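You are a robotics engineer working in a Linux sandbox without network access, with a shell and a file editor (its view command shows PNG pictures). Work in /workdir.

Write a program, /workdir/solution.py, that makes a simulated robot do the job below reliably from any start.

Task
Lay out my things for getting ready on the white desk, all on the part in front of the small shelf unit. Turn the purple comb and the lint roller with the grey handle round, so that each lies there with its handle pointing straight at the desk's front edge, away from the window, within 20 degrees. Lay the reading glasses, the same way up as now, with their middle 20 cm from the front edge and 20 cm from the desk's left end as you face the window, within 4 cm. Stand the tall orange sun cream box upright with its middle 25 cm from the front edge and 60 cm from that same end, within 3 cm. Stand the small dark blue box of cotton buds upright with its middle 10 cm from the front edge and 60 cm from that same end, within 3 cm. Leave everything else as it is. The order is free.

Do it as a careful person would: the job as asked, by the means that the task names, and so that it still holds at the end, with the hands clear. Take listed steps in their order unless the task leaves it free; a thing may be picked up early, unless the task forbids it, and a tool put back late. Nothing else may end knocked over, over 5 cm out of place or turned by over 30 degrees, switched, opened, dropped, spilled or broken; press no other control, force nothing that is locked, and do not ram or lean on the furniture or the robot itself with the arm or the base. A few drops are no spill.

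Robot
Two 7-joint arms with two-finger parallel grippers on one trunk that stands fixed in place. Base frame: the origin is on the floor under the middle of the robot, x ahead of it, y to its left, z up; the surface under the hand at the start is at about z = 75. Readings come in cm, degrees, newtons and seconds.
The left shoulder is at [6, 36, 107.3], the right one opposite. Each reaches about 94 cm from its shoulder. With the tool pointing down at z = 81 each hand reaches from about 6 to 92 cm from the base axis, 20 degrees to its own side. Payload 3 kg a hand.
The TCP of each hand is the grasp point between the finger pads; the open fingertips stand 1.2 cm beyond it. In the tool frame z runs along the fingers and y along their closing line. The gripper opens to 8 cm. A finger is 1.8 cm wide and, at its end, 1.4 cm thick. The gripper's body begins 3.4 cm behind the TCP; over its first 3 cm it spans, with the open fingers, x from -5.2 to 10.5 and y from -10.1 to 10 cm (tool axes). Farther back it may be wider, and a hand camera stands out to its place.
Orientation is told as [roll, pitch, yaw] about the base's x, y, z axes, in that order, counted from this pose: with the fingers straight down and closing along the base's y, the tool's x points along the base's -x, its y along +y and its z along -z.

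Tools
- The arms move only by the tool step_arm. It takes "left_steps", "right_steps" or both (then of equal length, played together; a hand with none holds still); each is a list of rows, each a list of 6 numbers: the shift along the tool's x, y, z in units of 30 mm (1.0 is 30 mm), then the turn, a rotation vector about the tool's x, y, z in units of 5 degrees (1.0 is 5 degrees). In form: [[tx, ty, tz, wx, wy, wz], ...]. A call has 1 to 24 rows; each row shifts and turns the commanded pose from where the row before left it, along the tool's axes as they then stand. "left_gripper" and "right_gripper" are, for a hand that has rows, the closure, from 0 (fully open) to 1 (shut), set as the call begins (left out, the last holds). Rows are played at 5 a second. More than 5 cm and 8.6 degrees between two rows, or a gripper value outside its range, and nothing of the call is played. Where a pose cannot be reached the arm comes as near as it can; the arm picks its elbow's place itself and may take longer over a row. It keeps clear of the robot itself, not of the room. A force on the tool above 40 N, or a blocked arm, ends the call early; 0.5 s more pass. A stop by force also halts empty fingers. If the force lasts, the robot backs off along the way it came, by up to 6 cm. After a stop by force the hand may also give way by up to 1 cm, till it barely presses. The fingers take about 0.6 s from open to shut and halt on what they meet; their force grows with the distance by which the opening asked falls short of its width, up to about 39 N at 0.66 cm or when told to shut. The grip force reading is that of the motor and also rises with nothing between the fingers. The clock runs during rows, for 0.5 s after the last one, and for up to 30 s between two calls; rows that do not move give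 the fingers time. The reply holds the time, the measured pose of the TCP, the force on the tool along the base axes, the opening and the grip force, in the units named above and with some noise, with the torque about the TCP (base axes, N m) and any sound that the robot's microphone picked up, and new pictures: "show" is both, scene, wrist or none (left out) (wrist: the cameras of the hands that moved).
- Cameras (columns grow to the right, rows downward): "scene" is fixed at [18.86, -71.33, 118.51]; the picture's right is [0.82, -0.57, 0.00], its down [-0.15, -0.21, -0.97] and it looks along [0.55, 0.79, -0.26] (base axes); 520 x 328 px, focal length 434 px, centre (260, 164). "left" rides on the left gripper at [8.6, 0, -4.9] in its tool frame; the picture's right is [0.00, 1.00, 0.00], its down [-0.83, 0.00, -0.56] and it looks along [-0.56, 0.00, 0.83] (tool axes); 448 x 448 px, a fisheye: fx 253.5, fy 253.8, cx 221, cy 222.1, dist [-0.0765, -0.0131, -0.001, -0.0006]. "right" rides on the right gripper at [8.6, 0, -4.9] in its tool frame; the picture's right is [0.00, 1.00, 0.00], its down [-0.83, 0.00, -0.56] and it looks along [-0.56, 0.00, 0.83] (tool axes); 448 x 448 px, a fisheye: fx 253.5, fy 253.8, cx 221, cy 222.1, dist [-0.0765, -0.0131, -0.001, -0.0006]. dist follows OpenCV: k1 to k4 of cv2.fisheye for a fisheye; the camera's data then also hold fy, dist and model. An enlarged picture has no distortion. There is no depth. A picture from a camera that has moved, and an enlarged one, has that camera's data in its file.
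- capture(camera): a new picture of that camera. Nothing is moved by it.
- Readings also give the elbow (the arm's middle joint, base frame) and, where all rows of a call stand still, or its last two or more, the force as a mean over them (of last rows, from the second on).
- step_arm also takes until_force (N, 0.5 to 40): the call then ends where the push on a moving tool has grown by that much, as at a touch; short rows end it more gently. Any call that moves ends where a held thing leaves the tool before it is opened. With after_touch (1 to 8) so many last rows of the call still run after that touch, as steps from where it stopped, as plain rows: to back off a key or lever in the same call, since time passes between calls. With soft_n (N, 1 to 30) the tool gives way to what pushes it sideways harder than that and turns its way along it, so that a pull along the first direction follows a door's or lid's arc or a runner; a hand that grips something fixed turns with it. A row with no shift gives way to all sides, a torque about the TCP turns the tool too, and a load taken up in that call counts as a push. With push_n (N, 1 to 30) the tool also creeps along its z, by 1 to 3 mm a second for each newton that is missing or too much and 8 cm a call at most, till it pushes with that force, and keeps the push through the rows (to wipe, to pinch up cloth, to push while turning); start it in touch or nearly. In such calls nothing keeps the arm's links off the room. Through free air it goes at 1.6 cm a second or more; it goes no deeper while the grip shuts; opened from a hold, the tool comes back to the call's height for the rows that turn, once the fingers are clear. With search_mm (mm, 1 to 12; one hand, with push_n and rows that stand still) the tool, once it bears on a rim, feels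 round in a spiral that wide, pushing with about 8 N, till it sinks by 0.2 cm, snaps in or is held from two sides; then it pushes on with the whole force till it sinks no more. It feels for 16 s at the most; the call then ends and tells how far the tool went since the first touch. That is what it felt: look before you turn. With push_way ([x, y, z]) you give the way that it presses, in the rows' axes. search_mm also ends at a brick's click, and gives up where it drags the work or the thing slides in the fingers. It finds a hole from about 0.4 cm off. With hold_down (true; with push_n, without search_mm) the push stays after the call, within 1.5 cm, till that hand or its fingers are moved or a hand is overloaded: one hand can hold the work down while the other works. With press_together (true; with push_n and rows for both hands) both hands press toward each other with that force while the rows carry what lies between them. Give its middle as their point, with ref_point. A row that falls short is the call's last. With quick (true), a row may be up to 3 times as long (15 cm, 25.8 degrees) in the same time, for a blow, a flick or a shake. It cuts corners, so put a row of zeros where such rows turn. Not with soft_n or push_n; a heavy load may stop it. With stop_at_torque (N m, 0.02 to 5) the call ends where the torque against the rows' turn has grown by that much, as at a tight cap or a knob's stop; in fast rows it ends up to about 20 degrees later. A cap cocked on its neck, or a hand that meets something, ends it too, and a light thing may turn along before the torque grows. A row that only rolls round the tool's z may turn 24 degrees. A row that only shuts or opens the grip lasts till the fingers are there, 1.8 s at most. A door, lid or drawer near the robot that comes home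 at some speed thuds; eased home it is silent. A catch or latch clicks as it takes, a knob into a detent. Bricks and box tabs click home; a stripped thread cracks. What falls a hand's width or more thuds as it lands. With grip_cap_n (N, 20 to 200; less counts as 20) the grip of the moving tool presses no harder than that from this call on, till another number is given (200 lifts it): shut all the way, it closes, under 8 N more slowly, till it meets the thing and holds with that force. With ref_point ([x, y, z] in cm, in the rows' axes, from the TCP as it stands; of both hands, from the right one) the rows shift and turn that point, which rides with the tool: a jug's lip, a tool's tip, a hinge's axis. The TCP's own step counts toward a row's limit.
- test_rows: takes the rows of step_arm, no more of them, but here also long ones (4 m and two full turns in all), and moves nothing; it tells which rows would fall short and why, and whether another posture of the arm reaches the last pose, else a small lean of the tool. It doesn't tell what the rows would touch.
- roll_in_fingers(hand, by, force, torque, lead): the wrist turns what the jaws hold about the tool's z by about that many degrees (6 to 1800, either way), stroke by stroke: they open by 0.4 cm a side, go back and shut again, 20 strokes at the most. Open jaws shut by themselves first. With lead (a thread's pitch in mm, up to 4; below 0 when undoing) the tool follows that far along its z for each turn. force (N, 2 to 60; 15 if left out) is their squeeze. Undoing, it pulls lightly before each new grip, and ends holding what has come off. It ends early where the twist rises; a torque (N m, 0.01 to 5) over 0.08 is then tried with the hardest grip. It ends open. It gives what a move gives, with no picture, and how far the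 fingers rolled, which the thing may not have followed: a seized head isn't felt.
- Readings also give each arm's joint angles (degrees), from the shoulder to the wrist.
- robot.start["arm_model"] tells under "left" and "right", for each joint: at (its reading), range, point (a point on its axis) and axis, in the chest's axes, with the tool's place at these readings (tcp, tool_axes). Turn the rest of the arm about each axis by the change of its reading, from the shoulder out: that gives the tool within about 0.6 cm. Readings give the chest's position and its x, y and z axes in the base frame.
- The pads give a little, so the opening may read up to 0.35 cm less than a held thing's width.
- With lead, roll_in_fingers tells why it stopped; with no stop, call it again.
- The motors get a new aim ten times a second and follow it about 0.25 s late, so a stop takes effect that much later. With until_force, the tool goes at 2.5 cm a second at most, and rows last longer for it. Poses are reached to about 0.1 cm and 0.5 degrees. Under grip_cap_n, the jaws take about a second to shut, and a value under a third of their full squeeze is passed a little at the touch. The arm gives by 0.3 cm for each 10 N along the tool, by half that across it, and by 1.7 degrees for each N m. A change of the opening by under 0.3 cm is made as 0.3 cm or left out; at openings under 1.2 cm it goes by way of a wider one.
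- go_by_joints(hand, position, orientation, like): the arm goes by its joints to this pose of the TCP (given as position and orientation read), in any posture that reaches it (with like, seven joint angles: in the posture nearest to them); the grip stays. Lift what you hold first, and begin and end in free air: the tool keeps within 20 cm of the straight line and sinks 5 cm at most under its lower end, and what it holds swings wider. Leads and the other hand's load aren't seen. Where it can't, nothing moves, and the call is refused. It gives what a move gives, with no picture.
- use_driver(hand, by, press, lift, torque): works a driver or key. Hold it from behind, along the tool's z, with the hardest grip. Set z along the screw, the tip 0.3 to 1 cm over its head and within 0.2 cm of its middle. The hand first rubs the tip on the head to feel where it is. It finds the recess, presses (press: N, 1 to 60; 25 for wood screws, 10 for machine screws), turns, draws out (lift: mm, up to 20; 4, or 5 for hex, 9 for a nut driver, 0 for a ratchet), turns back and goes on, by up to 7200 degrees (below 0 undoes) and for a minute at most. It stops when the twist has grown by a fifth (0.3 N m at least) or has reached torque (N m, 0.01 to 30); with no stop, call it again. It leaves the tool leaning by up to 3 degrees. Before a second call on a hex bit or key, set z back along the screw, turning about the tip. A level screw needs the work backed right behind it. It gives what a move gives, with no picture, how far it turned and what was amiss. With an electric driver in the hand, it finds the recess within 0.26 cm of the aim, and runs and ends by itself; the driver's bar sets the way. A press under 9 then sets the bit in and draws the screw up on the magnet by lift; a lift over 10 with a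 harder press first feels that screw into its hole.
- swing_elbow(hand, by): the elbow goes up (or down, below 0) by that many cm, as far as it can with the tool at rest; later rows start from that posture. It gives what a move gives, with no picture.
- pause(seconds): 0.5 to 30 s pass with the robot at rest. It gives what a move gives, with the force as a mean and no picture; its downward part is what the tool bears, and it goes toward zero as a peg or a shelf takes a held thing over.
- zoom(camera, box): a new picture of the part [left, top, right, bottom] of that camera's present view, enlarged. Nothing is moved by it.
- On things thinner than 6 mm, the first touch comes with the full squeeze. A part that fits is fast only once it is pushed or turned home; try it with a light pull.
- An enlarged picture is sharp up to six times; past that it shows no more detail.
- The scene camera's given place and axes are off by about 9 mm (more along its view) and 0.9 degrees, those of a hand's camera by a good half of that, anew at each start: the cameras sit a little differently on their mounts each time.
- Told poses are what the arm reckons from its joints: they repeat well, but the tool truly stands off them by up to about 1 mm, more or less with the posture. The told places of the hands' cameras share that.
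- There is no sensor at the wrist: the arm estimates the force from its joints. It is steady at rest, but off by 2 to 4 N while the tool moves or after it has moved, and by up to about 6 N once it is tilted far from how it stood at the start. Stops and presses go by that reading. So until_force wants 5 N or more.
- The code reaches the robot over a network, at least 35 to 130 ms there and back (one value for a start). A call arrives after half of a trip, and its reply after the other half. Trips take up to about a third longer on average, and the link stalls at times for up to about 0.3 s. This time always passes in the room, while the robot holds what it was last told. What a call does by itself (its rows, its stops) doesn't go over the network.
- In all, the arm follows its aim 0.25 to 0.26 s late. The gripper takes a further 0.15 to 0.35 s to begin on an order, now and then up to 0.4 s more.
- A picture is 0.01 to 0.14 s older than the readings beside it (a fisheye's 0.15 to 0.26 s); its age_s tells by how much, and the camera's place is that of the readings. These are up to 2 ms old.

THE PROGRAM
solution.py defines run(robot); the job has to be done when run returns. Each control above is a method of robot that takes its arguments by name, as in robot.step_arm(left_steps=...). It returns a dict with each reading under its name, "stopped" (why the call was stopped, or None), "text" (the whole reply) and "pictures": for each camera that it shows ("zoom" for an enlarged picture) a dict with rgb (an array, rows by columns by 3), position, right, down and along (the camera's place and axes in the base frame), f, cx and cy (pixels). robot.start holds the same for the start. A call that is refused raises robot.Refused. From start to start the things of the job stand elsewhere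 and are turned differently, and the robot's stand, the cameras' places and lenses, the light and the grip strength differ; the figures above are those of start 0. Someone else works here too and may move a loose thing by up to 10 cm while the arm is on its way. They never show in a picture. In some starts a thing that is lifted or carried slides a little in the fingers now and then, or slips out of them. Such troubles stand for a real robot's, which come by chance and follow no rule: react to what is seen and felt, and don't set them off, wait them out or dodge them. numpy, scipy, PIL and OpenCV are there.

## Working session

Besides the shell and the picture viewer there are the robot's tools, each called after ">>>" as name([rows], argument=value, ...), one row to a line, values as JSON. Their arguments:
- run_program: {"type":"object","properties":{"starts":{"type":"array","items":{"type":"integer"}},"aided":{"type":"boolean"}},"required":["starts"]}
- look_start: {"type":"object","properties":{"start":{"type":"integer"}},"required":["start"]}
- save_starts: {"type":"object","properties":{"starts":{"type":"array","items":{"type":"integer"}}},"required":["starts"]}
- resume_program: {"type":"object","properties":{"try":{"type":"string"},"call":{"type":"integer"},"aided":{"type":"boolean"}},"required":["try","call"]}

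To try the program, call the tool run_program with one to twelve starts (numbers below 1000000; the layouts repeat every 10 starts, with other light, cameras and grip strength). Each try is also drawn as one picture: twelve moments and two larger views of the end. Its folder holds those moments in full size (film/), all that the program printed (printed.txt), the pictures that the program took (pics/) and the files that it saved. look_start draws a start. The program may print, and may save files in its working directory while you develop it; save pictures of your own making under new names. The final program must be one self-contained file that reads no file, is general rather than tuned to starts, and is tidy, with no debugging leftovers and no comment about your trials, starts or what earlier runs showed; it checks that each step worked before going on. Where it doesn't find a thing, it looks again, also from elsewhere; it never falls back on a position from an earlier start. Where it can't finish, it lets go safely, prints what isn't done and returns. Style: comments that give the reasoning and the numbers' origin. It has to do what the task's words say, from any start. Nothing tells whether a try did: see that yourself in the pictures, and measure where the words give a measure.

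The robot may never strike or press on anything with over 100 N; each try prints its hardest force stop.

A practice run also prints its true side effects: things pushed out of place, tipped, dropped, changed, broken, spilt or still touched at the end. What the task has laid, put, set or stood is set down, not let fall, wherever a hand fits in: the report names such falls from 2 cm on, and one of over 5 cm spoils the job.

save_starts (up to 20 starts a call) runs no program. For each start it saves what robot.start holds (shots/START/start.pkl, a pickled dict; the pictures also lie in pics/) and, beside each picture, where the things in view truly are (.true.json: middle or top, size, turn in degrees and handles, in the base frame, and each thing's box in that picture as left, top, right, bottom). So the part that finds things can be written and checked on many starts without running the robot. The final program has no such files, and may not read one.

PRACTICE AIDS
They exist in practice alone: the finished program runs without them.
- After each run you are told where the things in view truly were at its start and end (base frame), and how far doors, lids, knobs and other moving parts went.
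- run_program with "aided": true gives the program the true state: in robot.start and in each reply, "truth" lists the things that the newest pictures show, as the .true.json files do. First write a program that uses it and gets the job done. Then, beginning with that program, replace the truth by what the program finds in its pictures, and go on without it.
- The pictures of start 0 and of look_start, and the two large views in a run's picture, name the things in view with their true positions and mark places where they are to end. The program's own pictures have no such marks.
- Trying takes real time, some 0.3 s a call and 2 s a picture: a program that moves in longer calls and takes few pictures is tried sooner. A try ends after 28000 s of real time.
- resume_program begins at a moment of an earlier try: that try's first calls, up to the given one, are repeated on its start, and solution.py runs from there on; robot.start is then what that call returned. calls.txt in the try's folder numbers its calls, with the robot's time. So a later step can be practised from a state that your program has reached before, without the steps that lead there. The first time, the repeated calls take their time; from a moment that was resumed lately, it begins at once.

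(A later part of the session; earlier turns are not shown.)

>>> run_program(starts=[11,12,13,14,15,16], aided=true)

```text
start 11: the program ran to its end; ended at 231 s after 176 calls; force stops 0; side effects: none; picture: runs/006_start11/film.png
truly, at the start (base frame, cm): purple comb middle [45.8, 54.4, 75.2], turned -96.0 degrees; window desk top top [52.0, 52.0, 75.0], turned -45.0 degrees; lint roller middle [55.2, 46.7, 77.6], turned -135.0 degrees; reading glasses middle [56.5, 71.1, 103.9], turned -15.0 degrees; orange sun cream box middle [70.0, 66.1, 97.5], turned -45.0 degrees; blue cotton bud box middle [68.4, 63.3, 94.3], turned -45.0 degrees; white compact middle [59.9, 70.8, 102.1], turned -38.0 degrees; upper pink drawer middle [60.1, 72.9, 96.8], slid to 0.0 (shut 0.0, open 9.0)
truly, at the end (base frame, cm): purple comb middle [46.1, 57.1, 75.2], turned -135.0 degrees; window desk top top [52.0, 52.0, 75.0], turned -45.0 degrees; lint roller middle [58.1, 44.6, 77.6], turned 44.0 degrees; reading glasses middle [40.9, 67.7, 76.4], turned 45.0 degrees; orange sun cream box middle [72.7, 43.1, 82.1], turned -45.0 degrees; blue cotton bud box middle [62.2, 32.4, 78.9], turned -51.0 degrees; white compact middle [59.9, 70.8, 102.1], turned -38.0 degrees; upper pink drawer middle [60.1, 72.9, 96.8], slid to 0.0 (shut 0.0, open 9.0); brown hair clip jaw middle [64.3, 64.3, 91.7], turned to -0.0 degrees (shut 0.0, open 55.0); black hair clip jaw middle [67.8, 60.9, 91.7], turned to -0.0 degrees (shut 0.0, open 55.0); pink mini chest middle [61.2, 73.9, 95.9], turned -45.0 degrees; grey notebook middle [87.8, 49.2, 90.6], turned -45.0 degrees; black notebook middle [88.4, 49.2, 91.9], turned -44.0 degrees; nail polish cap middle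 [73.5, 59.0, 96.6], turned -45.0 degrees; cream notebook middle [89.0, 49.2, 93.1], turned -46.0 degrees; lower pink drawer middle [60.1, 72.9, 91.9], slid to 0.0 (shut 0.0, open 9.0)
truly, parts that move: upper pink drawer slides from 0 (shut) to 90 (open) mm: 0 at the start, 0 to 0 on the way, 0 at the end; brown hair clip jaw turns from 0 (shut) to 55 (open) degrees: -0 at the start, -0 to -0 on the way, -0 at the end; black hair clip jaw turns from 0 (shut) to 55 (open) degrees: -0 at the start, -0 to -0 on the way, -0 at the end; lower pink drawer slides from 0 (shut) to 90 (open) mm: 0 at the start, 0 to 0 on the way, 0 at the end; black hair clip jaw turns from 0 (shut) to 55 (open) degrees: -0 at the start, -0 to -0 on the way, -0 at the end; brown binder clip jaw turns from 0 (shut) to 35 (open) degrees: -0 at the start, -0 to -0 on the way, -0 at the end; bottom left organiser drawer slides from 0 (shut) to 85 (open) mm: 0 at the start, 0 to 0 on the way, 0 at the end; black binder clip jaw turns from 0 (shut) to 35 (open) degrees: -0 at the start, -0 to -0 on the way, -0 at the end
oat64(0.09851571162281997), np.float64(0.41231051330799595))
   [held] lint roller [ 1.59 -0.01  0.3 ] tilt 0 opening 2.4 t 30.2
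   [held] lint roller [1.38 0.01 0.3 ] tilt 0 opening 2.4 t 36.6
hover 2.4
   [stop] step_arm stopped in row 13 (left hand): touch
down stopped in row 13 (left hand): the force on the tool changed by as much as was asked; the commanded pose now lies on the row's line, as far along as the tool got 0.0 [-1.8, -1.1, 0.2] 2.4
   [stop] step_arm stopped in row 9 (left hand): touch
touch stopped in row 9 (left hand): the force on the tool changed by as much as was asked; the commanded pose now lies on the row's line, as far along as the tool got 76.29 [1.8, -0.9, 0.7]
grip 1.22 16.7 (np.float64(0.0848688860193639), np.float64(0.2))
   [held] purple comb [ 2.3  -0.49  1.13] tilt 0 opening 1.22 t 67.6
hover 1.21
   [stop] step_arm stopped in row 12 (left hand): touch
down stopped in row 12 (left hand): the force on the tool changed by as much as was asked; the commanded pose now lies on the row's line, as far along as the tool got 0.04999999999999716 [-0.1, -1.7, 0.3] 1.21
grip 2.06 17.6 (np.float64(0.1081665382639251), np.float64(0.3162277298936352))
   [held] reading glasses [-0.02  0.01  0.35] tilt 1 opening 2.06 t 104.9
hover 2.04
   [stop] step_arm stopped in row 15 (left hand): touch
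down stopped in row 15 (left hand): the force on the tool changed by as much as was asked; the commanded pose now lies on the row's line, as far along as the tool got -0.10000000000000853 [0.6, -1.3, 0.5] 2.04
grip 7.17 30.2 (np.float64(0.05334283696842117), np.float64(0.5445728792993707))
   [held] orange sun cream box [-4.37 -0.48  4.84] tilt 0 opening 7.17 t 148.1
   [held] blue cotton bud box [-2.73  0.1   1.45] tilt 1 opening 7.17 t 148.1
hover 7.17
   [stop] step_arm stopped in row 13 (left hand): touch
down stopped in row 13 (left hand): the force on the tool changed by as much as was asked; the commanded pose now lies on the row's line, as far along as the tool got -0.060000000000016485 [-1.8, 1.2, 1.3] 7.17
grip 4.1 30.3 (np.float64(0.052736790570084596), np.float64(0.36055500081778286))
   [held] orange sun cream box [-4.22 -0.01  3.95] tilt 1 opening 4.1 t 197.7
hover 4.1
   [stop] step_arm stopped in row 13 (left hand): touch
down stopped in row 13 (left hand): the force on the tool changed by as much as was asked; the commanded pose now lies on the row's line, as far along as the tool got -0.05999999999998806 [-1.0, -1.4, 0.7] 4.1
cpu 4 s

start 12: the program ran to its end; ended at 313 s after 223 calls; force stops 0; side effects: none; picture: runs/006_start12/film.png
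truly, at the start (base frame, cm): purple comb middle [70.4, 6.5, 75.2], turned -22.0 degrees; window desk top top [68.5, 0.0, 75.0], turned -90.0 degrees; lint roller middle [67.7, -3.4, 77.6], turned -163.0 degrees; reading glasses middle [85.2, 10.3, 103.9], turned -60.0 degrees; orange sun cream box middle [91.2, -2.7, 97.5], turned -90.0 degrees; blue cotton bud box middle [88.1, -3.6, 94.3], turned -90.0 degrees
truly, at the end (base frame, cm): purple comb middle [67.9, 7.8, 75.2], turned -180.0 degrees; window desk top top [68.5, 0.0, 75.0], turned -90.0 degrees; lint roller middle [67.8, -9.6, 77.6], turned 0.0 degrees; reading glasses middle [71.9, 19.1, 76.4], turned -50.0 degrees; orange sun cream box middle [76.7, -21.0, 82.1], turned -90.0 degrees; blue cotton bud box middle [61.8, -21.0, 78.9], turned -96.0 degrees; black hair clip middle [85.0, -10.1, 92.1], turned -84.0 degrees; black hair clip jaw middle [86.2, -9.9, 91.7], turned to -0.0 degrees (shut 0.0, open 55.0); nail polish cap middle [88.7, -10.3, 96.6], turned -90.0 degrees; dark nail polish middle [88.7, -10.3, 93.2], turned -90.0 degrees; black hair clip middle [84.8, -4.8, 92.1], turned -94.0 degrees; grey notebook middle [91.9, -27.3, 90.6], turned -90.0 degrees; black notebook middle [92.3, -27.7, 91.9], turned -89.0 degrees; black hair clip jaw middle [86.0, -4.9, 91.7], turned to -0.0 degrees (shut 0.0, open 55.0); cream notebook middle [92.7, -28.1, 93.1], turned -91.0 degrees; pink eraser middle [89.5, -15.7, 84.2], turned -94.0 degrees
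truly, parts that move: upper pink drawer slides from 0 (shut) to 90 (open) mm: 0 at the start, 0 to 0 on the way, 0 at the end; lower pink drawer slides from 0 (shut) to 90 (open) mm: 0 at the start, 0 to 0 on the way, 0 at the end; brown hair clip jaw turns from 0 (shut) to 55 (open) degrees: -0 at the start, -0 to -0 on the way, -0 at the end; black hair clip jaw turns from 0 (shut) to 55 (open) degrees: -0 at the start, -0 to -0 on the way, -0 at the end; black hair clip jaw turns from 0 (shut) to 55 (open) degrees: -0 at the start, -0 to -0 on the way, -0 at the end; black hair clip jaw turns from 0 (shut) to 55 (open) degrees: -0 at the start, -0 to -0 on the way, -0 at the end; top right organiser drawer slides from 0 (shut) to 85 (open) mm: 0 at the start, 0 to 0 on the way, 0 at the end; top left organiser drawer slides from 0 (shut) to 85 (open) mm: 0 at the start, 0 to 0 on the way, 0 at the end
hand): the held thing left the tool
   [held] purple comb [ 2.12 -0.49  3.49] tilt 0 opening 0.0 t 79.0
purple comb: the right hand fell short by 0.6 cm (stopped in row 5 (right hand): the held thing left the tool; the commanded pose is now the measured one)
recover 0.0 [20.93 32.86 78.7 ]
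   [stop] step_arm stopped in row 10 (right hand): touch
touch stopped in row 10 (right hand): the force on the tool changed by as much as was asked; the commanded pose now lies on the row's line, as far along as the tool got 76.24 [0.5, 1.1, -0.3]
grip 1.22 20.2 (np.float64(0.03393903849268916), np.float64(0.1414213472624315))
   [held] purple comb [ 2.09 -0.49  1.16] tilt 0 opening 1.22 t 122.4
hover 1.19
   [stop] step_arm stopped in row 12 (right hand): touch
down stopped in row 12 (right hand): the force on the tool changed by as much as was asked; the commanded pose now lies on the row's line, as far along as the tool got 0.04999999999999716 [-0.2, 0.5, 0.1] 1.19
grip 2.06 18.6 (np.float64(0.0538516480713528), np.float64(0.5291631962206848))
   [held] reading glasses [0.16 0.05 0.41] tilt 0 opening 2.06 t 182.4
hover 2.06
   [held] reading glasses [0.21 0.14 0.44] tilt 4 opening 2.03 t 191.8
   [stop] step_arm stopped in row 13 (left hand): touch
down stopped in row 13 (left hand): the force on the tool changed by as much as was asked; the commanded pose now lies on the row's line, as far along as the tool got 0.14000000000000057 [0.9, 1.4, 1.2] 2.03
   [held] reading glasses [0.27 0.08 0.58] tilt 0 opening 5.02 t 196.2
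grip 7.19 26.8 (np.float64(0.030000000000001137), np.float64(0.27362709761127135))
   [held] orange sun cream box [-4.38 -0.4   4.59] tilt 0 opening 7.19 t 221.9
   [held] blue cotton bud box [-2.8   0.08  1.41] tilt 0 opening 7.19 t 221.9
hover 7.19
   [stop] step_arm stopped in row 12 (left hand): touch
down stopped in row 12 (left hand): the force on the tool changed by as much as was asked; the commanded pose now lies on the row's line, as far along as the tool got 0.05999999999998806 [0.9, 3.6, -1.6] 7.19
grip 4.12 27.7 (np.float64(0.12688577540448648), np.float64(0.3230288850446364))
   [held] orange sun cream box [-4.45 -0.06  3.56] tilt 1 opening 4.12 t 279.8
hover 4.12
   [stop] step_arm stopped in row 14 (right hand): touch
down stopped in row 14 (right hand): the force on the tool changed by as much as was asked; the commanded pose now lies on the row's line, as far along as the tool got -0.0799999999999983 [0.5, -0.5, -0.1] 4.12
cpu 6 s

start 13: the program ran to its end; ended at 241 s after 196 calls; force stops 0; side effects: none; picture: runs/006_start13/film.png
truly, at the start (base frame, cm): purple comb middle [57.9, 9.0, 75.2], turned -85.0 degrees; window desk top top [63.5, 0.0, 75.0], turned -90.0 degrees; lint roller middle [57.3, -9.7, 77.6], turned 28.0 degrees; reading glasses middle [80.2, 10.3, 103.9], turned -60.0 degrees; orange sun cream box middle [86.2, -2.7, 97.5], turned -90.0 degrees; blue cotton bud box middle [83.1, -3.6, 94.3], turned -90.0 degrees; purple notebook middle [88.1, -28.5, 94.1], turned -88.0 degrees; cream notebook middle [87.7, -28.1, 93.1], turned -91.0 degrees; nail polish cap middle [83.7, -10.3, 96.6], turned -90.0 degrees; black notebook middle [87.3, -27.7, 91.9], turned -89.0 degrees; white deodorant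 cap middle [90.9, -13.7, 101.4], turned -90.0 degrees; grey notebook middle [86.9, -27.3, 90.6], turned -90.0 degrees; black hair clip jaw middle [81.2, -9.9, 91.7], turned to -0.0 degrees (shut 0.0, open 55.0); dark nail polish middle [83.7, -10.3, 93.2], turned -90.0 degrees; teal powder cap middle [91.1, -8.4, 103.3], turned -90.0 degrees; clear hair pin case middle [86.4, -9.2, 95.3], turned -90.0 degrees
truly, at the end (base frame, cm): purple comb middle [62.9, 7.9, 75.2], turned -180.0 degrees; window desk top top [63.5, 0.0, 75.0], turned -90.0 degrees; lint roller middle [62.9, -6.9, 77.6], turned 1.0 degrees; reading glasses middle [66.9, 19.0, 76.4], turned -25.0 degrees; orange sun cream box middle [72.0, -20.8, 82.1], turned -90.0 degrees; blue cotton bud box middle [56.9, -21.0, 78.9], turned -96.0 degrees; black hair clip middle [80.0, -10.1, 92.1], turned -84.0 degrees; black hair clip jaw middle [81.2, -9.9, 91.7], turned to -0.0 degrees (shut 0.0, open 55.0); nail polish cap middle [83.7, -10.3, 96.6], turned -90.0 degrees; dark nail polish middle [83.7, -10.3, 93.2], turned -90.0 degrees; black hair clip middle [79.8, -4.8, 92.1], turned -94.0 degrees; grey notebook middle [86.9, -27.3, 90.6], turned -90.0 degrees; black notebook middle [87.3, -27.7, 91.9], turned -89.0 degrees; black hair clip jaw middle [81.0, -4.9, 91.7], turned to -0.0 degrees (shut 0.0, open 55.0); cream notebook middle [87.7, -28.1, 93.1], turned -91.0 degrees; pink eraser middle [84.5, -15.7, 84.2], turned -94.0 degrees
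truly, parts that move: black hair clip jaw turns from 0 (shut) to 55 (open) degrees: -0 at the start, -0 to -0 on the way, -0 at the end; upper pink drawer slides from 0 (shut) to 90 (open) mm: 0 at the start, 0 to 0 on the way, 0 at the end; brown hair clip jaw turns from 0 (shut) to 55 (open) degrees: -0 at the start, -0 to -0 on the way, -0 at the end; black hair clip jaw turns from 0 (shut) to 55 (open) degrees: -0 at the start, -0 to -0 on the way, -0 at the end; lower pink drawer slides from 0 (shut) to 90 (open) mm: 0 at the start, 0 to 0 on the way, 0 at the end; black hair clip jaw turns from 0 (shut) to 55 (open) degrees: -0 at the start, -0 to -0 on the way, -0 at the end; bottom centre organiser drawer slides from 0 (shut) to 85 (open) mm: 0 at the start, 0 to 0 on the way, 0 at the end; top right organiser drawer slides from 0 (shut) to 85 (open) mm: 0 at the start, 0 to 0 on the way, 0 at the end
lt 36 opening 2.29 t 43.6
hover 2.26
   [stop] step_arm stopped in row 13 (left hand): touch
down stopped in row 13 (left hand): the force on the tool changed by as much as was asked; the commanded pose now lies on the row's line, as far along as the tool got 0.010000000000005116 [0.7, -0.9, 2.2] 2.26
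   [stop] step_arm stopped in row 10 (left hand): touch
touch stopped in row 10 (left hand): the force on the tool changed by as much as was asked; the commanded pose now lies on the row's line, as far along as the tool got 76.19 [0.9, -0.2, 1.9]
   [truth] purple comb [11.3 30.  75.2] yaw -85.0 tilt 0 moved 0.2 t 75.4
grip 1.22 15.0 (np.float64(0.02499695383868525), np.float64(0.5381268452617948))
   [held] purple comb [ 2.17 -0.35  1.11] tilt 1 opening 1.22 t 77.2
hover 1.22
   [stop] step_arm stopped in row 13 (left hand): touch
down stopped in row 13 (left hand): the force on the tool changed by as much as was asked; the commanded pose now lies on the row's line, as far along as the tool got 0.0 [1.3, -0.1, -0.4] 1.22
grip 2.0 17.4 (np.float64(0.04242640687118818), np.float64(0.3605550008177866))
   [held] reading glasses [0.09 0.07 0.45] tilt 1 opening 2.0 t 116.1
hover 2.0
   [stop] step_arm stopped in row 14 (left hand): touch
down stopped in row 14 (left hand): the force on the tool changed by as much as was asked; the commanded pose now lies on the row's line, as far along as the tool got -0.010000000000005116 [-1.7, -0.2, 3.7] 2.0
grip 7.2 28.8 (np.float64(0.06082762530298294), np.float64(0.15882385521440728))
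   [held] orange sun cream box [-4.44 -0.45  4.68] tilt 0 opening 7.2 t 153.6
   [held] blue cotton bud box [-2.76  0.01  1.39] tilt 0 opening 7.2 t 153.6
hover 7.2
   [stop] step_arm stopped in row 12 (left hand): touch
down stopped in row 12 (left hand): the force on the tool changed by as much as was asked; the commanded pose now lies on the row's line, as far along as the tool got -0.020000000000010232 [-0.8, 0.6, 1.0] 7.2
grip 4.11 28.5 (np.float64(0.0734846922834948), np.float64(0.3319434154729669))
   [held] orange sun cream box [-4.28 -0.03  3.96] tilt 0 opening 4.11 t 209.3
   [held] orange sun cream box [-4.14 -0.07  4.12] tilt 0 opening 4.11 t 217.3
hover 4.11
   [stop] step_arm stopped in row 14 (right hand): touch
down stopped in row 14 (right hand): the force on the tool changed by as much as was asked; the commanded pose now lies on the row's line, as far along as the tool got 0.020000000000010232 [-3.2, 2.0, -0.5] 4.11
cpu 5 s

start 14: the program ran to its end; ended at 231 s after 178 calls; force stops 0; side effects: glasses was dropped, not set down; reading glasses was let fall 27 cm into its place; picture: runs/006_start14/film.png
truly, at the start (base frame, cm): purple comb middle [65.0, 13.0, 75.2], turned 0.0 degrees; window desk top top [68.5, 5.0, 75.0], turned -90.0 degrees; lint roller middle [60.6, 2.4, 77.6], turned -145.0 degrees; reading glasses middle [85.2, 15.3, 103.9], turned -60.0 degrees; orange sun cream box middle [91.3, 2.3, 97.5], turned -90.0 degrees; blue cotton bud box middle [88.2, 1.4, 94.3], turned -90.0 degrees; white compact middle [87.4, 12.7, 102.1], turned -83.0 degrees; purple game counter middle [86.7, 30.3, 94.3], turned -77.0 degrees; upper pink drawer middle [89.0, 14.0, 96.8], slid to 0.0 (shut 0.0,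 open 9.0); pink game counter middle [88.2, 29.0, 94.9], turned -82.0 degrees; clear plastic cup middle [88.3, 30.9, 95.0], turned -90.0 degrees; spotted pouch middle [95.6, 16.7, 103.8]; pink mini chest middle [90.5, 14.0, 95.9], turned -90.0 degrees; pink game counter middle [89.8, 29.7, 95.2], turned -88.0 degrees; pink game counter middle [88.0, 29.2, 93.2], turned -82.0 degrees; blue ballpoint pen middle [89.8, 36.6, 97.4], turned -90.0 degrees
truly, at the end (base frame, cm): purple comb middle [67.9, 12.8, 75.2], turned -180.0 degrees; window desk top top [68.5, 5.0, 75.0], turned -90.0 degrees; lint roller middle [67.8, -2.1, 77.6], turned -1.0 degrees; reading glasses middle [73.1, 16.5, 76.0], turned 174.0 degrees; orange sun cream box middle [76.8, -16.0, 82.1], turned -90.0 degrees; blue cotton bud box middle [61.8, -16.1, 78.9], turned -96.0 degrees; white compact middle [87.4, 12.7, 102.1], turned -83.0 degrees; upper pink drawer middle [89.0, 14.0, 96.8], slid to 0.0 (shut 0.0, open 9.0); brown hair clip jaw middle [86.0, 5.0, 91.7], turned to -0.0 degrees (shut 0.0, open 55.0); purple notebook middle [93.1, -23.5, 94.1], turned -88.0 degrees; cream notebook middle [92.7, -23.1, 93.1], turned -91.0 degrees; black notebook middle [92.3, -22.7, 91.9], turned -89.0 degrees; grey notebook middle [91.9, -22.3, 90.6], turned -90.0 degrees; black hair clip jaw middle [86.0, 0.2, 91.7], turned to -0.0 degrees (shut 0.0, open 55.0); pink mini chest middle [90.5, 14.0, 95.9], turned -90.0 degrees; nail polish cap middle [88.7, -5.3, 96.6], turned -90.0 degrees
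truly, parts that move: upper pink drawer slides from 0 (shut) to 90 (open) mm: 0 at the start, 0 to 0 on the way, 0 at the end; brown hair clip jaw turns from 0 (shut) to 55 (open) degrees: -0 at the start, -0 to -0 on the way, -0 at the end; black hair clip jaw turns from 0 (shut) to 55 (open) degrees: -0 at the start, -0 to -0 on the way, -0 at the end; lower pink drawer slides from 0 (shut) to 90 (open) mm: 0 at the start, 0 to 0 on the way, 0 at the end; black hair clip jaw turns from 0 (shut) to 55 (open) degrees: -0 at the start, -0 to -0 on the way, -0 at the end; black hair clip jaw turns from 0 (shut) to 55 (open) degrees: -0 at the start, -0 to -0 on the way, -0 at the end; brown binder clip jaw turns from 0 (shut) to 35 (open) degrees: -0 at the start, -0 to -0 on the way, -0 at the end; black binder clip jaw turns from 0 (shut) to 35 (open) degrees: -0 at the start, -0 to -0 on the way, -0 at the end
pped in row 13 (right hand): the force on the tool changed by as much as was asked; the commanded pose now lies on the row's line, as far along as the tool got 0.020000000000010232 [-0.6, -1.1, 1.8] 2.34
   [stop] step_arm stopped in row 10 (left hand): touch
touch stopped in row 10 (left hand): the force on the tool changed by as much as was asked; the commanded pose now lies on the row's line, as far along as the tool got 76.25 [-1.0, -2.3, 0.9]
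grip 1.22 15.2 (np.float64(0.08774964387392077), np.float64(0.22360677504513013))
   [held] purple comb [ 2.25 -0.43  1.16] tilt 0 opening 1.22 t 83.4
hover 1.22
   [stop] step_arm stopped in row 14 (left hand): touch
down stopped in row 14 (left hand): the force on the tool changed by as much as was asked; the commanded pose now lies on the row's line, as far along as the tool got 0.04000000000000625 [-0.1, -2.5, 1.6] 1.22
grip 2.05 17.3 (np.float64(0.06557438524303215), np.float64(0.19999999999999948))
   [held] reading glasses [0.67 0.16 1.69] tilt 1 opening 1.68 t 126.8
   [stop] step_arm stopped in row 6 (left hand): the held thing left the tool
   [truth] reading glasses [21.3 27.3 76.1] yaw 174.0 tilt 93 moved 31.9 t 128.5
reading glasses: the left hand fell short by 0.3 cm (stopped in row 6 (left hand): the held thing left the tool; the commanded pose is now the measured one)
recover 0.49 [ 23.09  28.7  107.36]
   [truth] reading glasses [21.3 27.5 76. ] yaw 174.0 tilt 94 moved 0.2 t 129.6
reading glasses: no way to take it
reading glasses: no way to take it
grip 7.19 29.0 (np.float64(0.04123105625617244), np.float64(0.30494531668517005))
   [held] orange sun cream box [-4.38 -0.39  4.7 ] tilt 0 opening 7.19 t 156.4
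   [held] blue cotton bud box [-2.81  0.1   1.41] tilt 0 opening 7.19 t 156.4
hover 7.19
   [stop] step_arm stopped in row 12 (left hand): touch
down stopped in row 12 (left hand): the force on the tool changed by as much as was asked; the commanded pose now lies on the row's line, as far along as the tool got 0.04999999999998295 [-3.3, -2.6, -1.3] 7.19
grip 4.09 28.8 (np.float64(0.02999999999999477), np.float64(0.30420230512578966))
   [held] orange sun cream box [-4.61  0.02  3.57] tilt 0 opening 4.09 t 204.9
hover 4.09
   [stop] step_arm stopped in row 13 (left hand): touch
down stopped in row 13 (left hand): the force on the tool changed by as much as was asked; the commanded pose now lies on the row's line, as far along as the tool got 0.020000000000010232 [-1.1, -2.2, -0.8] 4.09
cpu 4 s

start 15: the program ran to its end; ended at 262 s after 195 calls; force stops 0; side effects: none; picture: runs/006_start15/film.png
truly, at the start (base frame, cm): purple comb middle [66.0, 2.1, 75.2], turned 25.0 degrees; window desk top top [68.5, -5.0, 75.0], turned -90.0 degrees; lint roller middle [69.7, -15.7, 77.6], turned 122.0 degrees; reading glasses middle [85.2, 5.3, 103.9], turned -60.0 degrees; orange sun cream box middle [91.3, -7.7, 97.5], turned -90.0 degrees; blue cotton bud box middle [88.2, -8.6, 94.3], turned -90.0 degrees; white compact middle [87.4, 2.7, 102.1], turned -83.0 degrees; nail polish cap middle [88.7, -15.3, 96.6], turned -90.0 degrees
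truly, at the end (base frame, cm): purple comb middle [67.9, 2.9, 75.2], turned -180.0 degrees; window desk top top [68.5, -5.0, 75.0], turned -90.0 degrees; lint roller middle [67.9, -12.0, 77.6], turned 0.0 degrees; reading glasses middle [71.9, 14.1, 76.4], turned -50.0 degrees; orange sun cream box middle [76.7, -26.0, 82.1], turned -90.0 degrees; blue cotton bud box middle [61.7, -26.1, 78.9], turned -96.0 degrees; black hair clip middle [85.0, -15.1, 92.1], turned -84.0 degrees; black hair clip jaw middle [86.2, -14.9, 91.7], turned to -0.0 degrees (shut 0.0, open 55.0); nail polish cap middle [88.7, -15.3, 96.6], turned -90.0 degrees; dark nail polish middle [88.7, -15.3, 93.2], turned -90.0 degrees; black hair clip middle [84.8, -9.8, 92.1], turned -94.0 degrees; grey notebook middle [91.9, -32.3, 90.6], turned -90.0 degrees; black notebook middle [92.3, -32.7, 91.9], turned -89.0 degrees; black hair clip jaw middle [86.0, -9.8, 91.7], turned to -0.0 degrees (shut 0.0, open 55.0); cream notebook middle [92.7, -33.1, 93.1], turned -91.0 degrees; pink eraser middle [89.5, -20.7, 84.2], turned -94.0 degrees
truly, parts that move: upper pink drawer slides from 0 (shut) to 90 (open) mm: 0 at the start, 0 to 0 on the way, 0 at the end; lower pink drawer slides from 0 (shut) to 90 (open) mm: 0 at the start, 0 to 0 on the way, 0 at the end; black hair clip jaw turns from 0 (shut) to 55 (open) degrees: -0 at the start, -0 to -0 on the way, -0 at the end; brown hair clip jaw turns from 0 (shut) to 55 (open) degrees: -0 at the start, -0 to -0 on the way, -0 at the end; black hair clip jaw turns from 0 (shut) to 55 (open) degrees: -0 at the start, -0 to -0 on the way, -0 at the end; black hair clip jaw turns from 0 (shut) to 55 (open) degrees: -0 at the start, -0 to -0 on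 the way, -0 at the end; top right organiser drawer slides from 0 (shut) to 85 (open) mm: 0 at the start, 0 to 0 on the way, 0 at the end; middle right organiser drawer slides from 0 (shut) to 85 (open) mm: 0 at the start, 0 to 0 on the way, 0 at the end
 np.float64(0.28284264067559006))
   [held] lint roller [1.65 0.07 0.36] tilt 0 opening 2.35 t 33.3
hover 2.35
   [stop] step_arm stopped in row 12 (right hand): touch
down stopped in row 12 (right hand): the force on the tool changed by as much as was asked; the commanded pose now lies on the row's line, as far along as the tool got 0.07000000000000739 [-0.7, -0.6, 1.8] 2.35
   [stop] step_arm stopped in row 11 (right hand): touch
touch stopped in row 11 (right hand): the force on the tool changed by as much as was asked; the commanded pose now lies on the row's line, as far along as the tool got 76.2 [0.8, -0.2, 2.2]
   [truth] purple comb [14.1 31.7 75.2] yaw 26.0 tilt 0 moved 0.2 t 74.7
grip 1.2 17.9 (np.float64(0.03539061036856444), np.float64(0.31622772989363523))
   [held] purple comb [ 2.3  -0.46  1.06] tilt 1 opening 1.2 t 76.5
hover 1.2
   [stop] step_arm stopped in row 13 (right hand): touch
down stopped in row 13 (right hand): the force on the tool changed by as much as was asked; the commanded pose now lies on the row's line, as far along as the tool got 0.0 [-0.8, -0.6, 2.7] 1.2
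grip 2.07 16.2 (np.float64(0.04358898943541885), np.float64(0.2236067750451319))
   [held] reading glasses [0.15 0.06 0.4 ] tilt 0 opening 2.07 t 130.4
hover 2.07
   [stop] step_arm stopped in row 13 (left hand): touch
down stopped in row 13 (left hand): the force on the tool changed by as much as was asked; the commanded pose now lies on the row's line, as far along as the tool got -0.030000000000001137 [-0.2, -0.4, 0.6] 2.07
grip 7.2 26.9 (np.float64(0.06164414002968788), np.float64(0.11622264664332543))
   [held] orange sun cream box [-4.39 -0.49  4.66] tilt 0 opening 7.2 t 172.3
   [held] blue cotton bud box [-2.82 -0.02  1.28] tilt 0 opening 7.2 t 172.3
hover 7.2
   [stop] step_arm stopped in row 13 (left hand): touch
down stopped in row 13 (left hand): the force on the tool changed by as much as was asked; the commanded pose now lies on the row's line, as far along as the tool got 0.029999999999986926 [-1.8, -0.9, 0.6] 7.2
grip 4.12 27.3 (np.float64(0.06557438524302091), np.float64(0.06840402099864648))
   [held] orange sun cream box [-4.28 -0.05  3.89] tilt 0 opening 4.12 t 227.8
hover 4.12
   [stop] step_arm stopped in row 12 (right hand): touch
down stopped in row 12 (right hand): the force on the tool changed by as much as was asked; the commanded pose now lies on the row's line, as far along as the tool got 0.05000000000001137 [-0.3, 0.2, 1.2] 4.12
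cpu 5 s

start 16: the program ran to its end; ended at 269 s after 195 calls; force stops 0; side effects: none; picture: runs/006_start16/film.png
truly, at the start (base frame, cm): purple comb middle [62.0, 4.8, 75.2], turned 32.0 degrees; window desk top top [68.5, -5.0, 75.0], turned -90.0 degrees; lint roller middle [62.8, -9.8, 77.6], turned -147.0 degrees; reading glasses middle [85.2, 5.3, 103.9], turned -60.0 degrees; orange sun cream box middle [91.2, -7.7, 97.5], turned -90.0 degrees; blue cotton bud box middle [88.1, -8.6, 94.3], turned -90.0 degrees; nail polish cap middle [88.7, -15.3, 96.6], turned -90.0 degrees; white deodorant cap middle [95.9, -18.7, 101.4], turned -90.0 degrees; black hair clip jaw middle [86.2, -14.9, 91.7], turned to -0.0 degrees (shut 0.0, open 55.0); purple notebook middle [93.1, -33.5, 94.1], turned -88.0 degrees
truly, at the end (base frame, cm): purple comb middle [67.9, 2.8, 75.2], turned -180.0 degrees; window desk top top [68.5, -5.0, 75.0], turned -90.0 degrees; lint roller middle [67.9, -12.0, 77.6], turned -1.0 degrees; reading glasses middle [71.9, 14.0, 76.4], turned -50.0 degrees; orange sun cream box middle [76.9, -26.0, 82.1], turned -90.0 degrees; blue cotton bud box middle [61.9, -26.0, 78.9], turned -96.0 degrees; black hair clip middle [85.0, -15.1, 92.1], turned -84.0 degrees; black hair clip jaw middle [86.2, -14.9, 91.7], turned to -0.0 degrees (shut 0.0, open 55.0); nail polish cap middle [88.7, -15.3, 96.6], turned -90.0 degrees; dark nail polish middle [88.7, -15.3, 93.2], turned -90.0 degrees; black hair clip middle [84.8, -9.8, 92.1], turned -94.0 degrees; grey notebook middle [91.9, -32.3, 90.6], turned -90.0 degrees; black notebook middle [92.3, -32.7, 91.9], turned -89.0 degrees; black hair clip jaw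 middle [86.0, -9.9, 91.7], turned to -0.0 degrees (shut 0.0, open 55.0); cream notebook middle [92.7, -33.1, 93.1], turned -91.0 degrees; pink eraser middle [89.5, -20.7, 84.2], turned -94.0 degrees
truly, parts that move: black hair clip jaw turns from 0 (shut) to 55 (open) degrees: -0 at the start, -0 to -0 on the way, -0 at the end; upper pink drawer slides from 0 (shut) to 90 (open) mm: 0 at the start, 0 to 0 on the way, 0 at the end; brown hair clip jaw turns from 0 (shut) to 55 (open) degrees: -0 at the start, -0 to -0 on the way, -0 at the end; black hair clip jaw turns from 0 (shut) to 55 (open) degrees: -0 at the start, -0 to -0 on the way, -0 at the end; lower pink drawer slides from 0 (shut) to 90 (open) mm: 0 at the start, 0 to 0 on the way, 0 at the end; black hair clip jaw turns from 0 (shut) to 55 (open) degrees: -0 at the start, -0 to -0 on the way, -0 at the end; top right organiser drawer slides from 0 (shut) to 85 (open) mm: 0 at the start, 0 to 0 on the way, 0 at the end; middle right organiser drawer slides from 0 (shut) to 85 (open) mm: 0 at the start, 0 to 0 on the way, 0 at the end
 14 (right hand): touch
down stopped in row 14 (right hand): the force on the tool changed by as much as was asked; the commanded pose now lies on the row's line, as far along as the tool got 0.04000000000000625 [0.0, 1.5, 0.0] 2.25
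   [stop] step_arm stopped in row 10 (right hand): touch
touch stopped in row 10 (right hand): the force on the tool changed by as much as was asked; the commanded pose now lies on the row's line, as far along as the tool got 76.21 [1.6, 1.6, 0.5]
grip 1.22 17.9 (np.float64(0.07741220370801866), np.float64(0.30011623122819375))
   [held] purple comb [ 2.27 -0.52  1.1 ] tilt 0 opening 1.22 t 79.2
hover 1.22
   [stop] step_arm stopped in row 12 (right hand): touch
down stopped in row 12 (right hand): the force on the tool changed by as much as was asked; the commanded pose now lies on the row's line, as far along as the tool got 0.0 [-0.1, 0.5, 2.1] 1.22
grip 2.05 18.4 (np.float64(0.08660254037844663), np.float64(0.20599457240607236))
   [held] reading glasses [0.13 0.06 0.47] tilt 0 opening 2.05 t 134.8
   [held] reading glasses [0.09 0.12 0.5 ] tilt 4 opening 2.0 t 141.4
hover 2.0
   [stop] step_arm stopped in row 12 (left hand): touch
down stopped in row 12 (left hand): the force on the tool changed by as much as was asked; the commanded pose now lies on the row's line, as far along as the tool got 0.14999999999999147 [-0.8, 0.5, 1.0] 2.0
   [held] reading glasses [0.18 0.11 0.64] tilt 0 opening 5.01 t 148.7
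   [truth] blue cotton bud box [36.4 42.4 94.3] yaw -90.0 tilt 0 moved 0.2 t 174.0
grip 7.2 31.1 (np.float64(0.12206555615733515), np.float64(0.6242119749819388))
   [held] orange sun cream box [-4.34 -0.49  4.71] tilt 0 opening 7.2 t 176.7
   [held] blue cotton bud box [-2.86 -0.01  1.53] tilt 1 opening 7.2 t 176.7
hover 7.2
   [stop] step_arm stopped in row 11 (left hand): touch
down stopped in row 11 (left hand): the force on the tool changed by as much as was asked; the commanded pose now lies on the row's line, as far along as the tool got 0.0899999999999892 [2.1, 2.5, 3.0] 7.2
grip 4.09 30.3 (np.float64(0.036055512754638634), np.float64(0.4815162784799128))
   [held] orange sun cream box [-4.2   0.05  4.01] tilt 0 opening 4.09 t 233.0
hover 4.09
   [stop] step_arm stopped in row 13 (right hand): touch
down stopped in row 13 (right hand): the force on the tool changed by as much as was asked; the commanded pose now lies on the row's line, as far along as the tool got -0.029999999999986926 [0.1, 0.7, 0.6] 4.09
cpu 6 s
```

```bash
cd /workdir && for s in 11 12 13 14 15 16; do echo "== $s"; grep -v "touch" runs/006_start$s/printed.txt | grep -v "hover\|grip 7\|grip 4\|orange\|blue" | cut -c1-150; done; sed -n 95,106p runs/006_start14/calls.txt
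```

```text
== 11
grip 2.4 30.2 (np.float64(0.09851571162281997), np.float64(0.41231051330799595))
   [held] lint roller [ 1.59 -0.01  0.3 ] tilt 0 opening 2.4 t 30.2
   [held] lint roller [1.38 0.01 0.3 ] tilt 0 opening 2.4 t 36.6
down stopped in row 13 (left hand): the force on the tool changed by as much as was asked; the commanded pose now lies on the row's line, as far along
grip 1.22 16.7 (np.float64(0.0848688860193639), np.float64(0.2))
   [held] purple comb [ 2.3  -0.49  1.13] tilt 0 opening 1.22 t 67.6
down stopped in row 12 (left hand): the force on the tool changed by as much as was asked; the commanded pose now lies on the row's line, as far along
grip 2.06 17.6 (np.float64(0.1081665382639251), np.float64(0.3162277298936352))
   [held] reading glasses [-0.02  0.01  0.35] tilt 1 opening 2.06 t 104.9
down stopped in row 15 (left hand): the force on the tool changed by as much as was asked; the commanded pose now lies on the row's line, as far along
down stopped in row 13 (left hand): the force on the tool changed by as much as was asked; the commanded pose now lies on the row's line, as far along
down stopped in row 13 (left hand): the force on the tool changed by as much as was asked; the commanded pose now lies on the row's line, as far along
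cpu 4 s
== 12
grip 2.35 38.2 (np.float64(0.10540469764869158), np.float64(0.5381268452618018))
   [held] lint roller [ 1.56 -0.03  0.32] tilt 0 opening 2.35 t 35.1
   [held] lint roller [ 1.65 -0.07  0.37] tilt 3 opening 2.35 t 40.1
down stopped in row 12 (right hand): the force on the tool changed by as much as was asked; the commanded pose now lies on the row's line, as far alon
   [held] lint roller [1.56 0.11 0.33] tilt 0 opening 5.54 t 50.7
grip 1.22 20.1 (np.float64(0.07552276206558861), np.float64(0.3))
   [stop] step_arm stopped in row 5 (right hand): the held thing left the tool
   [held] purple comb [ 2.12 -0.49  3.49] tilt 0 opening 0.0 t 79.0
purple comb: the right hand fell short by 0.6 cm (stopped in row 5 (right hand): the held thing left the tool; the commanded pose is now the measured 
recover 0.0 [20.93 32.86 78.7 ]
grip 1.22 20.2 (np.float64(0.03393903849268916), np.float64(0.1414213472624315))
   [held] purple comb [ 2.09 -0.49  1.16] tilt 0 opening 1.22 t 122.4
down stopped in row 12 (right hand): the force on the tool changed by as much as was asked; the commanded pose now lies on the row's line, as far alon
grip 2.06 18.6 (np.float64(0.0538516480713528), np.float64(0.5291631962206848))
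   [held] reading glasses [0.16 0.05 0.41] tilt 0 opening 2.06 t 182.4
   [held] reading glasses [0.21 0.14 0.44] tilt 4 opening 2.03 t 191.8
down stopped in row 13 (left hand): the force on the tool changed by as much as was asked; the commanded pose now lies on the row's line, as far along
   [held] reading glasses [0.27 0.08 0.58] tilt 0 opening 5.02 t 196.2
down stopped in row 12 (left hand): the force on the tool changed by as much as was asked; the commanded pose now lies on the row's line, as far along
down stopped in row 14 (right hand): the force on the tool changed by as much as was asked; the commanded pose now lies on the row's line, as far alon
cpu 6 s
== 13
   [truth] lint roller [12.4 54.1 77.6] yaw 38.0 tilt 61 moved 5.7 t 18.6
   [truth] lint roller [15.5 58.1 77.6] yaw 42.0 tilt 37 moved 5.1 t 19.7
   [truth] lint roller [15.4 58.  77.6] yaw 42.0 tilt 34 moved 0.1 t None
   [truth] lint roller [15.5 58.1 77.6] yaw 42.0 tilt 36 moved 0.1 t 22.7
grip 0.0 20.3 (np.float64(0.04960025691570046), np.float64(0.10000000000000002))
lint roller: missed it
lint roller: it has moved
grip 2.29 29.0 (np.float64(0.042526398749381696), np.float64(0.3162277298936567))
   [held] lint roller [1.65 0.06 0.31] tilt 36 opening 2.29 t 43.6
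down stopped in row 13 (left hand): the force on the tool changed by as much as was asked; the commanded pose now lies on the row's line, as far along
   [truth] purple comb [11.3 30.  75.2] yaw -85.0 tilt 0 moved 0.2 t 75.4
grip 1.22 15.0 (np.float64(0.02499695383868525), np.float64(0.5381268452617948))
   [held] purple comb [ 2.17 -0.35  1.11] tilt 1 opening 1.22 t 77.2
down stopped in row 13 (left hand): the force on the tool changed by as much as was asked; the commanded pose now lies on the row's line, as far along
grip 2.0 17.4 (np.float64(0.04242640687118818), np.float64(0.3605550008177866))
   [held] reading glasses [0.09 0.07 0.45] tilt 1 opening 2.0 t 116.1
down stopped in row 14 (left hand): the force on the tool changed by as much as was asked; the commanded pose now lies on the row's line, as far along
down stopped in row 12 (left hand): the force on the tool changed by as much as was asked; the commanded pose now lies on the row's line, as far along
down stopped in row 14 (right hand): the force on the tool changed by as much as was asked; the commanded pose now lies on the row's line, as far alon
cpu 5 s
== 14
grip 2.38 29.3 (np.float64(0.03242153234861737), np.float64(0.3162277298936337))
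   [held] lint roller [1.58 0.01 0.34] tilt 1 opening 2.38 t 30.9
down stopped in row 13 (right hand): the force on the tool changed by as much as was asked; the commanded pose now lies on the row's line, as far alon
grip 1.22 15.2 (np.float64(0.08774964387392077), np.float64(0.22360677504513013))
   [held] purple comb [ 2.25 -0.43  1.16] tilt 0 opening 1.22 t 83.4
down stopped in row 14 (left hand): the force on the tool changed by as much as was asked; the commanded pose now lies on the row's line, as far along
grip 2.05 17.3 (np.float64(0.06557438524303215), np.float64(0.19999999999999948))
   [held] reading glasses [0.67 0.16 1.69] tilt 1 opening 1.68 t 126.8
   [stop] step_arm stopped in row 6 (left hand): the held thing left the tool
   [truth] reading glasses [21.3 27.3 76.1] yaw 174.0 tilt 93 moved 31.9 t 128.5
reading glasses: the left hand fell short by 0.3 cm (stopped in row 6 (left hand): the held thing left the tool; the commanded pose is now the measure
recover 0.49 [ 23.09  28.7  107.36]
   [truth] reading glasses [21.3 27.5 76. ] yaw 174.0 tilt 94 moved 0.2 t 129.6
reading glasses: no way to take it
reading glasses: no way to take it
down stopped in row 12 (left hand): the force on the tool changed by as much as was asked; the commanded pose now lies on the row's line, as far along
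down stopped in row 13 (left hand): the force on the tool changed by as much as was asked; the commanded pose now lies on the row's line, as far along
cpu 4 s
== 15
grip 2.35 27.3 (np.float64(0.09044267253461981), np.float64(0.28284264067559006))
   [held] lint roller [1.65 0.07 0.36] tilt 0 opening 2.35 t 33.3
down stopped in row 12 (right hand): the force on the tool changed by as much as was asked; the commanded pose now lies on the row's line, as far alon
   [truth] purple comb [14.1 31.7 75.2] yaw 26.0 tilt 0 moved 0.2 t 74.7
grip 1.2 17.9 (np.float64(0.03539061036856444), np.float64(0.31622772989363523))
   [held] purple comb [ 2.3  -0.46  1.06] tilt 1 opening 1.2 t 76.5
down stopped in row 13 (right hand): the force on the tool changed by as much as was asked; the commanded pose now lies on the row's line, as far alon
grip 2.07 16.2 (np.float64(0.04358898943541885), np.float64(0.2236067750451319))
   [held] reading glasses [0.15 0.06 0.4 ] tilt 0 opening 2.07 t 130.4
down stopped in row 13 (left hand): the force on the tool changed by as much as was asked; the commanded pose now lies on the row's line, as far along
down stopped in row 13 (left hand): the force on the tool changed by as much as was asked; the commanded pose now lies on the row's line, as far along
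down stopped in row 12 (right hand): the force on the tool changed by as much as was asked; the commanded pose now lies on the row's line, as far alon
cpu 5 s
== 16
   [truth] lint roller [10.4 38.5 77.6] yaw -145.0 tilt 54 moved 5.3 t 22.7
lint roller: it has moved
grip 2.25 30.6 (np.float64(0.09745052379902645), np.float64(0.14142134726243152))
   [held] lint roller [ 1.56 -0.05  0.27] tilt 54 opening 2.25 t 37.2
down stopped in row 14 (right hand): the force on the tool changed by as much as was asked; the commanded pose now lies on the row's line, as far alon
grip 1.22 17.9 (np.float64(0.07741220370801866), np.float64(0.30011623122819375))
   [held] purple comb [ 2.27 -0.52  1.1 ] tilt 0 opening 1.22 t 79.2
down stopped in row 12 (right hand): the force on the tool changed by as much as was asked; the commanded pose now lies on the row's line, as far alon
grip 2.05 18.4 (np.float64(0.08660254037844663), np.float64(0.20599457240607236))
   [held] reading glasses [0.13 0.06 0.47] tilt 0 opening 2.05 t 134.8
   [held] reading glasses [0.09 0.12 0.5 ] tilt 4 opening 2.0 t 141.4
down stopped in row 12 (left hand): the force on the tool changed by as much as was asked; the commanded pose now lies on the row's line, as far along
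   [held] reading glasses [0.18 0.11 0.64] tilt 0 opening 5.01 t 148.7
down stopped in row 11 (left hand): the force on the tool changed by as much as was asked; the commanded pose now lies on the row's line, as far along
down stopped in row 13 (right hand): the force on the tool changed by as much as was asked; the commanded pose now lies on the row's line, as far alon
cpu 6 s
95 129.6 s pause
96 129.8 s capture
97 129.9 s capture
98 131.3 s step_arm
99 132.5 s step_arm
100 133.7 s step_arm
101 136.2 s go_by_joints
102 137.3 s pause
103 137.4 s capture
104 139.3 s go_by_joints
105 140.4 s pause
106 140.5 s zoom
```

```bash
cd /workdir && sed -n 84,95p runs/006_start14/calls.txt; sed -n 48,62p runs/006_start12/calls.txt; cat > solution.py <<'EOF'
import numpy as np
from scipy.spatial.transform import Rotation
def run(robot):
    np.set_printoptions(precision=2, suppress=True)
    r = robot.start
    side='left'
    def axes(r): return Rotation.from_euler('xyz', r[side+'_orientation'], degrees=True).as_matrix() @ np.diag([-1.,1,-1])
    def show(r):
        t=[t for t in r.get('truth') or [] if t['name']=='reading glasses']
        print(r['time_s'], r[side+'_position'], r[side+'_grip_width'], r[side+'_grip_force'], r['stopped'] if 'stopped' in r else '', (np.array(t[0]['centre'])-r[side+'_position'], t[0]['yaw'], t[0].get('tilt')) if t else None)
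    show(r)
    r=robot.capture(camera='left'); r=robot.start
    for i in range(6):
        d = axes(r).T @ np.array([0,0,0.5])/3
        r = robot.step_arm(left_steps=[[*d.tolist(),0,0,0]]); show(r)
    for i in range(8):
        r = robot.pause(seconds=0.5); show(r)
    for i in range(6):
        d = axes(r).T @ np.array([-1.5,0,0])/3
        r = robot.step_arm(left_steps=[[*d.tolist(),0,0,0]]); show(r)
EOF
```

```text
84 116.2 s pause
85 116.3 s zoom
86 117.4 s step_arm
87 118.5 s pause
88 118.6 s zoom
89 120.8 s step_arm
90 121.9 s pause
91 122.0 s zoom
92 124.5 s step_arm
93 126.8 s step_arm
94 128.5 s step_arm
95 129.6 s pause
48 67.6 s zoom
49 70.5 s step_arm
50 72.9 s step_arm
51 73.7 s step_arm
52 74.9 s pause
53 75.0 s zoom
54 77.5 s step_arm
55 79.0 s step_arm
56 80.2 s pause
57 80.3 s capture
58 80.5 s capture
59 82.2 s step_arm
60 83.4 s step_arm
61 84.8 s step_arm
62 87.1 s go_by_joints
```

>>> resume_program(try="runs/006_start14", call=92, aided=true)

```text
start 14: the program ran to its end; ended at 144 s after 21 calls; force stops 0; side effects: glasses was dropped, not set down; reading glasses was let fall 24 cm into its place; picture: runs/007_start14/film.png
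truly, at the start (base frame, cm): purple comb middle [65.0, 13.0, 75.2], turned 0.0 degrees; window desk top top [68.5, 5.0, 75.0], turned -90.0 degrees; lint roller middle [60.6, 2.4, 77.6], turned -145.0 degrees; reading glasses middle [85.2, 15.3, 103.9], turned -60.0 degrees; orange sun cream box middle [91.3, 2.3, 97.5], turned -90.0 degrees; blue cotton bud box middle [88.2, 1.4, 94.3], turned -90.0 degrees; white compact middle [87.4, 12.7, 102.1], turned -83.0 degrees; purple game counter middle [86.7, 30.3, 94.3], turned -77.0 degrees; upper pink drawer middle [89.0, 14.0, 96.8], slid to 0.0 (shut 0.0, open 9.0); pink game counter middle [88.2, 29.0, 94.9], turned -82.0 degrees; clear plastic cup middle [88.3, 30.9, 95.0], turned -90.0 degrees; spotted pouch middle [95.6, 16.7, 103.8]; pink mini chest middle [90.5, 14.0, 95.9], turned -90.0 degrees; pink game counter middle [89.8, 29.7, 95.2], turned -88.0 degrees; pink game counter middle [88.0, 29.2, 93.2], turned -82.0 degrees; blue ballpoint pen middle [89.8, 36.6, 97.4], turned -90.0 degrees
truly, at the end (base frame, cm): purple comb middle [67.9, 12.8, 75.2], turned -180.0 degrees; window desk top top [68.5, 5.0, 75.0], turned -90.0 degrees; lint roller middle [67.8, -2.1, 77.6], turned -1.0 degrees; reading glasses middle [65.0, 24.1, 76.4], turned -95.0 degrees; orange sun cream box middle [91.3, 2.3, 97.5], turned -90.0 degrees; blue cotton bud box middle [88.2, 1.4, 94.3], turned -90.0 degrees; white compact middle [87.4, 12.7, 102.1], turned -83.0 degrees; upper pink drawer middle [89.0, 14.0, 96.8], slid to 0.0 (shut 0.0, open 9.0); pink mini chest middle [90.5, 14.0, 95.9], turned -90.0 degrees; spotted pouch middle [95.6, 16.7, 103.8]; lower pink drawer middle [89.0, 14.0, 91.9], slid to 0.0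 (shut 0.0, open 9.0); lotion cap middle [96.3, 5.7, 108.0], turned -90.0 degrees; pink game counter middle [88.2, 29.0, 94.9], turned -82.0 degrees; purple game counter middle [86.7, 30.3, 94.3], turned -77.0 degrees; blue card case middle [89.6, 25.5, 91.6], turned -88.0 degrees; pink game counter middle [88.0, 29.2, 93.2], turned -82.0 degrees
truly, parts that move: upper pink drawer slides from 0 (shut) to 90 (open) mm: 0 at the start, 0 to 0 on the way, 0 at the end; brown hair clip jaw turns from 0 (shut) to 55 (open) degrees: -0 at the start, -0 to -0 on the way, -0 at the end; black hair clip jaw turns from 0 (shut) to 55 (open) degrees: -0 at the start, -0 to -0 on the way, -0 at the end; lower pink drawer slides from 0 (shut) to 90 (open) mm: 0 at the start, 0 to 0 on the way, 0 at the end; black hair clip jaw turns from 0 (shut) to 55 (open) degrees: -0 at the start, -0 to -0 on the way, -0 at the end; black hair clip jaw turns from 0 (shut) to 55 (open) degrees: -0 at the start, -0 to -0 on the way, -0 at the end; top left organiser drawer slides from 0 (shut) to 85 (open) mm: 0 at the start, 0 to 0 on the way, 0 at the end; bottom left organiser drawer slides from 0 (shut) to 85 (open) mm: 0 at the start, 0 to 0 on the way, 0 at the end
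124.5 [85.24, 15.26, 104.32] 2.05 17.3 None (array([-0.04,  0.04, -0.42]), -60.0, 0)
125.3 [85.2, 15.16, 104.85] 2.05 17.3 None (array([ 0.  ,  0.04, -0.45]), -60.0, 0)
127.1 [85.21, 15.19, 105.32] 1.78 15.9 None (array([-0.01,  0.21, -1.42]), -60.0, 0)
127.9 [85.22, 15.22, 105.83] 1.78 15.8 None (array([ 0.08,  0.18, -1.43]), -60.0, 0)
128.7 [85.24, 15.18, 106.26] 1.78 16.4 None (array([-0.04,  0.22, -1.36]), -60.0, 0)
129.5 [85.24, 15.19, 106.8] 1.78 15.8 None (array([-0.04,  0.21, -1.4 ]), -60.0, 0)
130.3 [85.15, 15.26, 107.36] 1.78 15.6 None (array([ 0.05,  0.14, -1.36]), -60.0, 0)
131.4 [85.15, 15.26, 107.34] 1.78 16.3 None (array([ 0.05,  0.14, -1.44]), -60.0, 0)
132.5 [85.15, 15.26, 107.34] 1.78 16.1 None (array([ 0.05,  0.14, -1.44]), -60.0, 0)
133.6 [85.15, 15.27, 107.34] 1.78 15.6 None (array([ 0.05,  0.13, -1.44]), -60.0, 0)
134.7 [85.15, 15.26, 107.34] 1.78 15.6 None (array([ 0.05,  0.14, -1.44]), -60.0, 0)
135.8 [85.15, 15.27, 107.34] 1.78 16.1 None (array([ 0.05,  0.13, -1.44]), -60.0, 0)
136.8 [85.15, 15.26, 107.34] 1.78 15.7 None (array([ 0.05,  0.14, -1.44]), -60.0, 0)
137.9 [85.15, 15.26, 107.34] 1.78 16.3 None (array([ 0.05,  0.14, -1.44]), -60.0, 0)
139.0 [85.15, 15.26, 107.34] 1.78 16.4 None (array([ 0.05,  0.14, -1.44]), -60.0, 0)
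139.8 [83.67, 15.22, 107.28] 1.78 15.9 None (array([ 0.03,  0.18, -1.38]), -60.0, 0)
140.6 [82.22, 15.22, 107.28] 1.78 16.0 None (array([-0.02,  0.18, -1.38]), -60.0, 0)
141.9 [80.69, 15.28, 107.36] 1.12 0.2 stopped in row 1 (left hand): the held thing left the tool; the commanded pose is now the measured one (array([-12.79,   2.82, -25.06]), 179.0, 67)
142.4 [80.31, 15.23, 107.34] 0.0 0.1 stopped in row 1 (left hand): the held thing left the tool; the commanded pose is now the measured one (array([-15.21,   8.97, -30.74]), -96.0, 2)
143.2 [78.83, 15.2, 107.23] 0.0 0.0 None (array([-13.83,   8.9 , -30.83]), -95.0, 0)
144.0 [77.35, 15.26, 107.26] 0.0 0.1 None (array([-12.35,   8.84, -30.86]), -95.0, 0)
```

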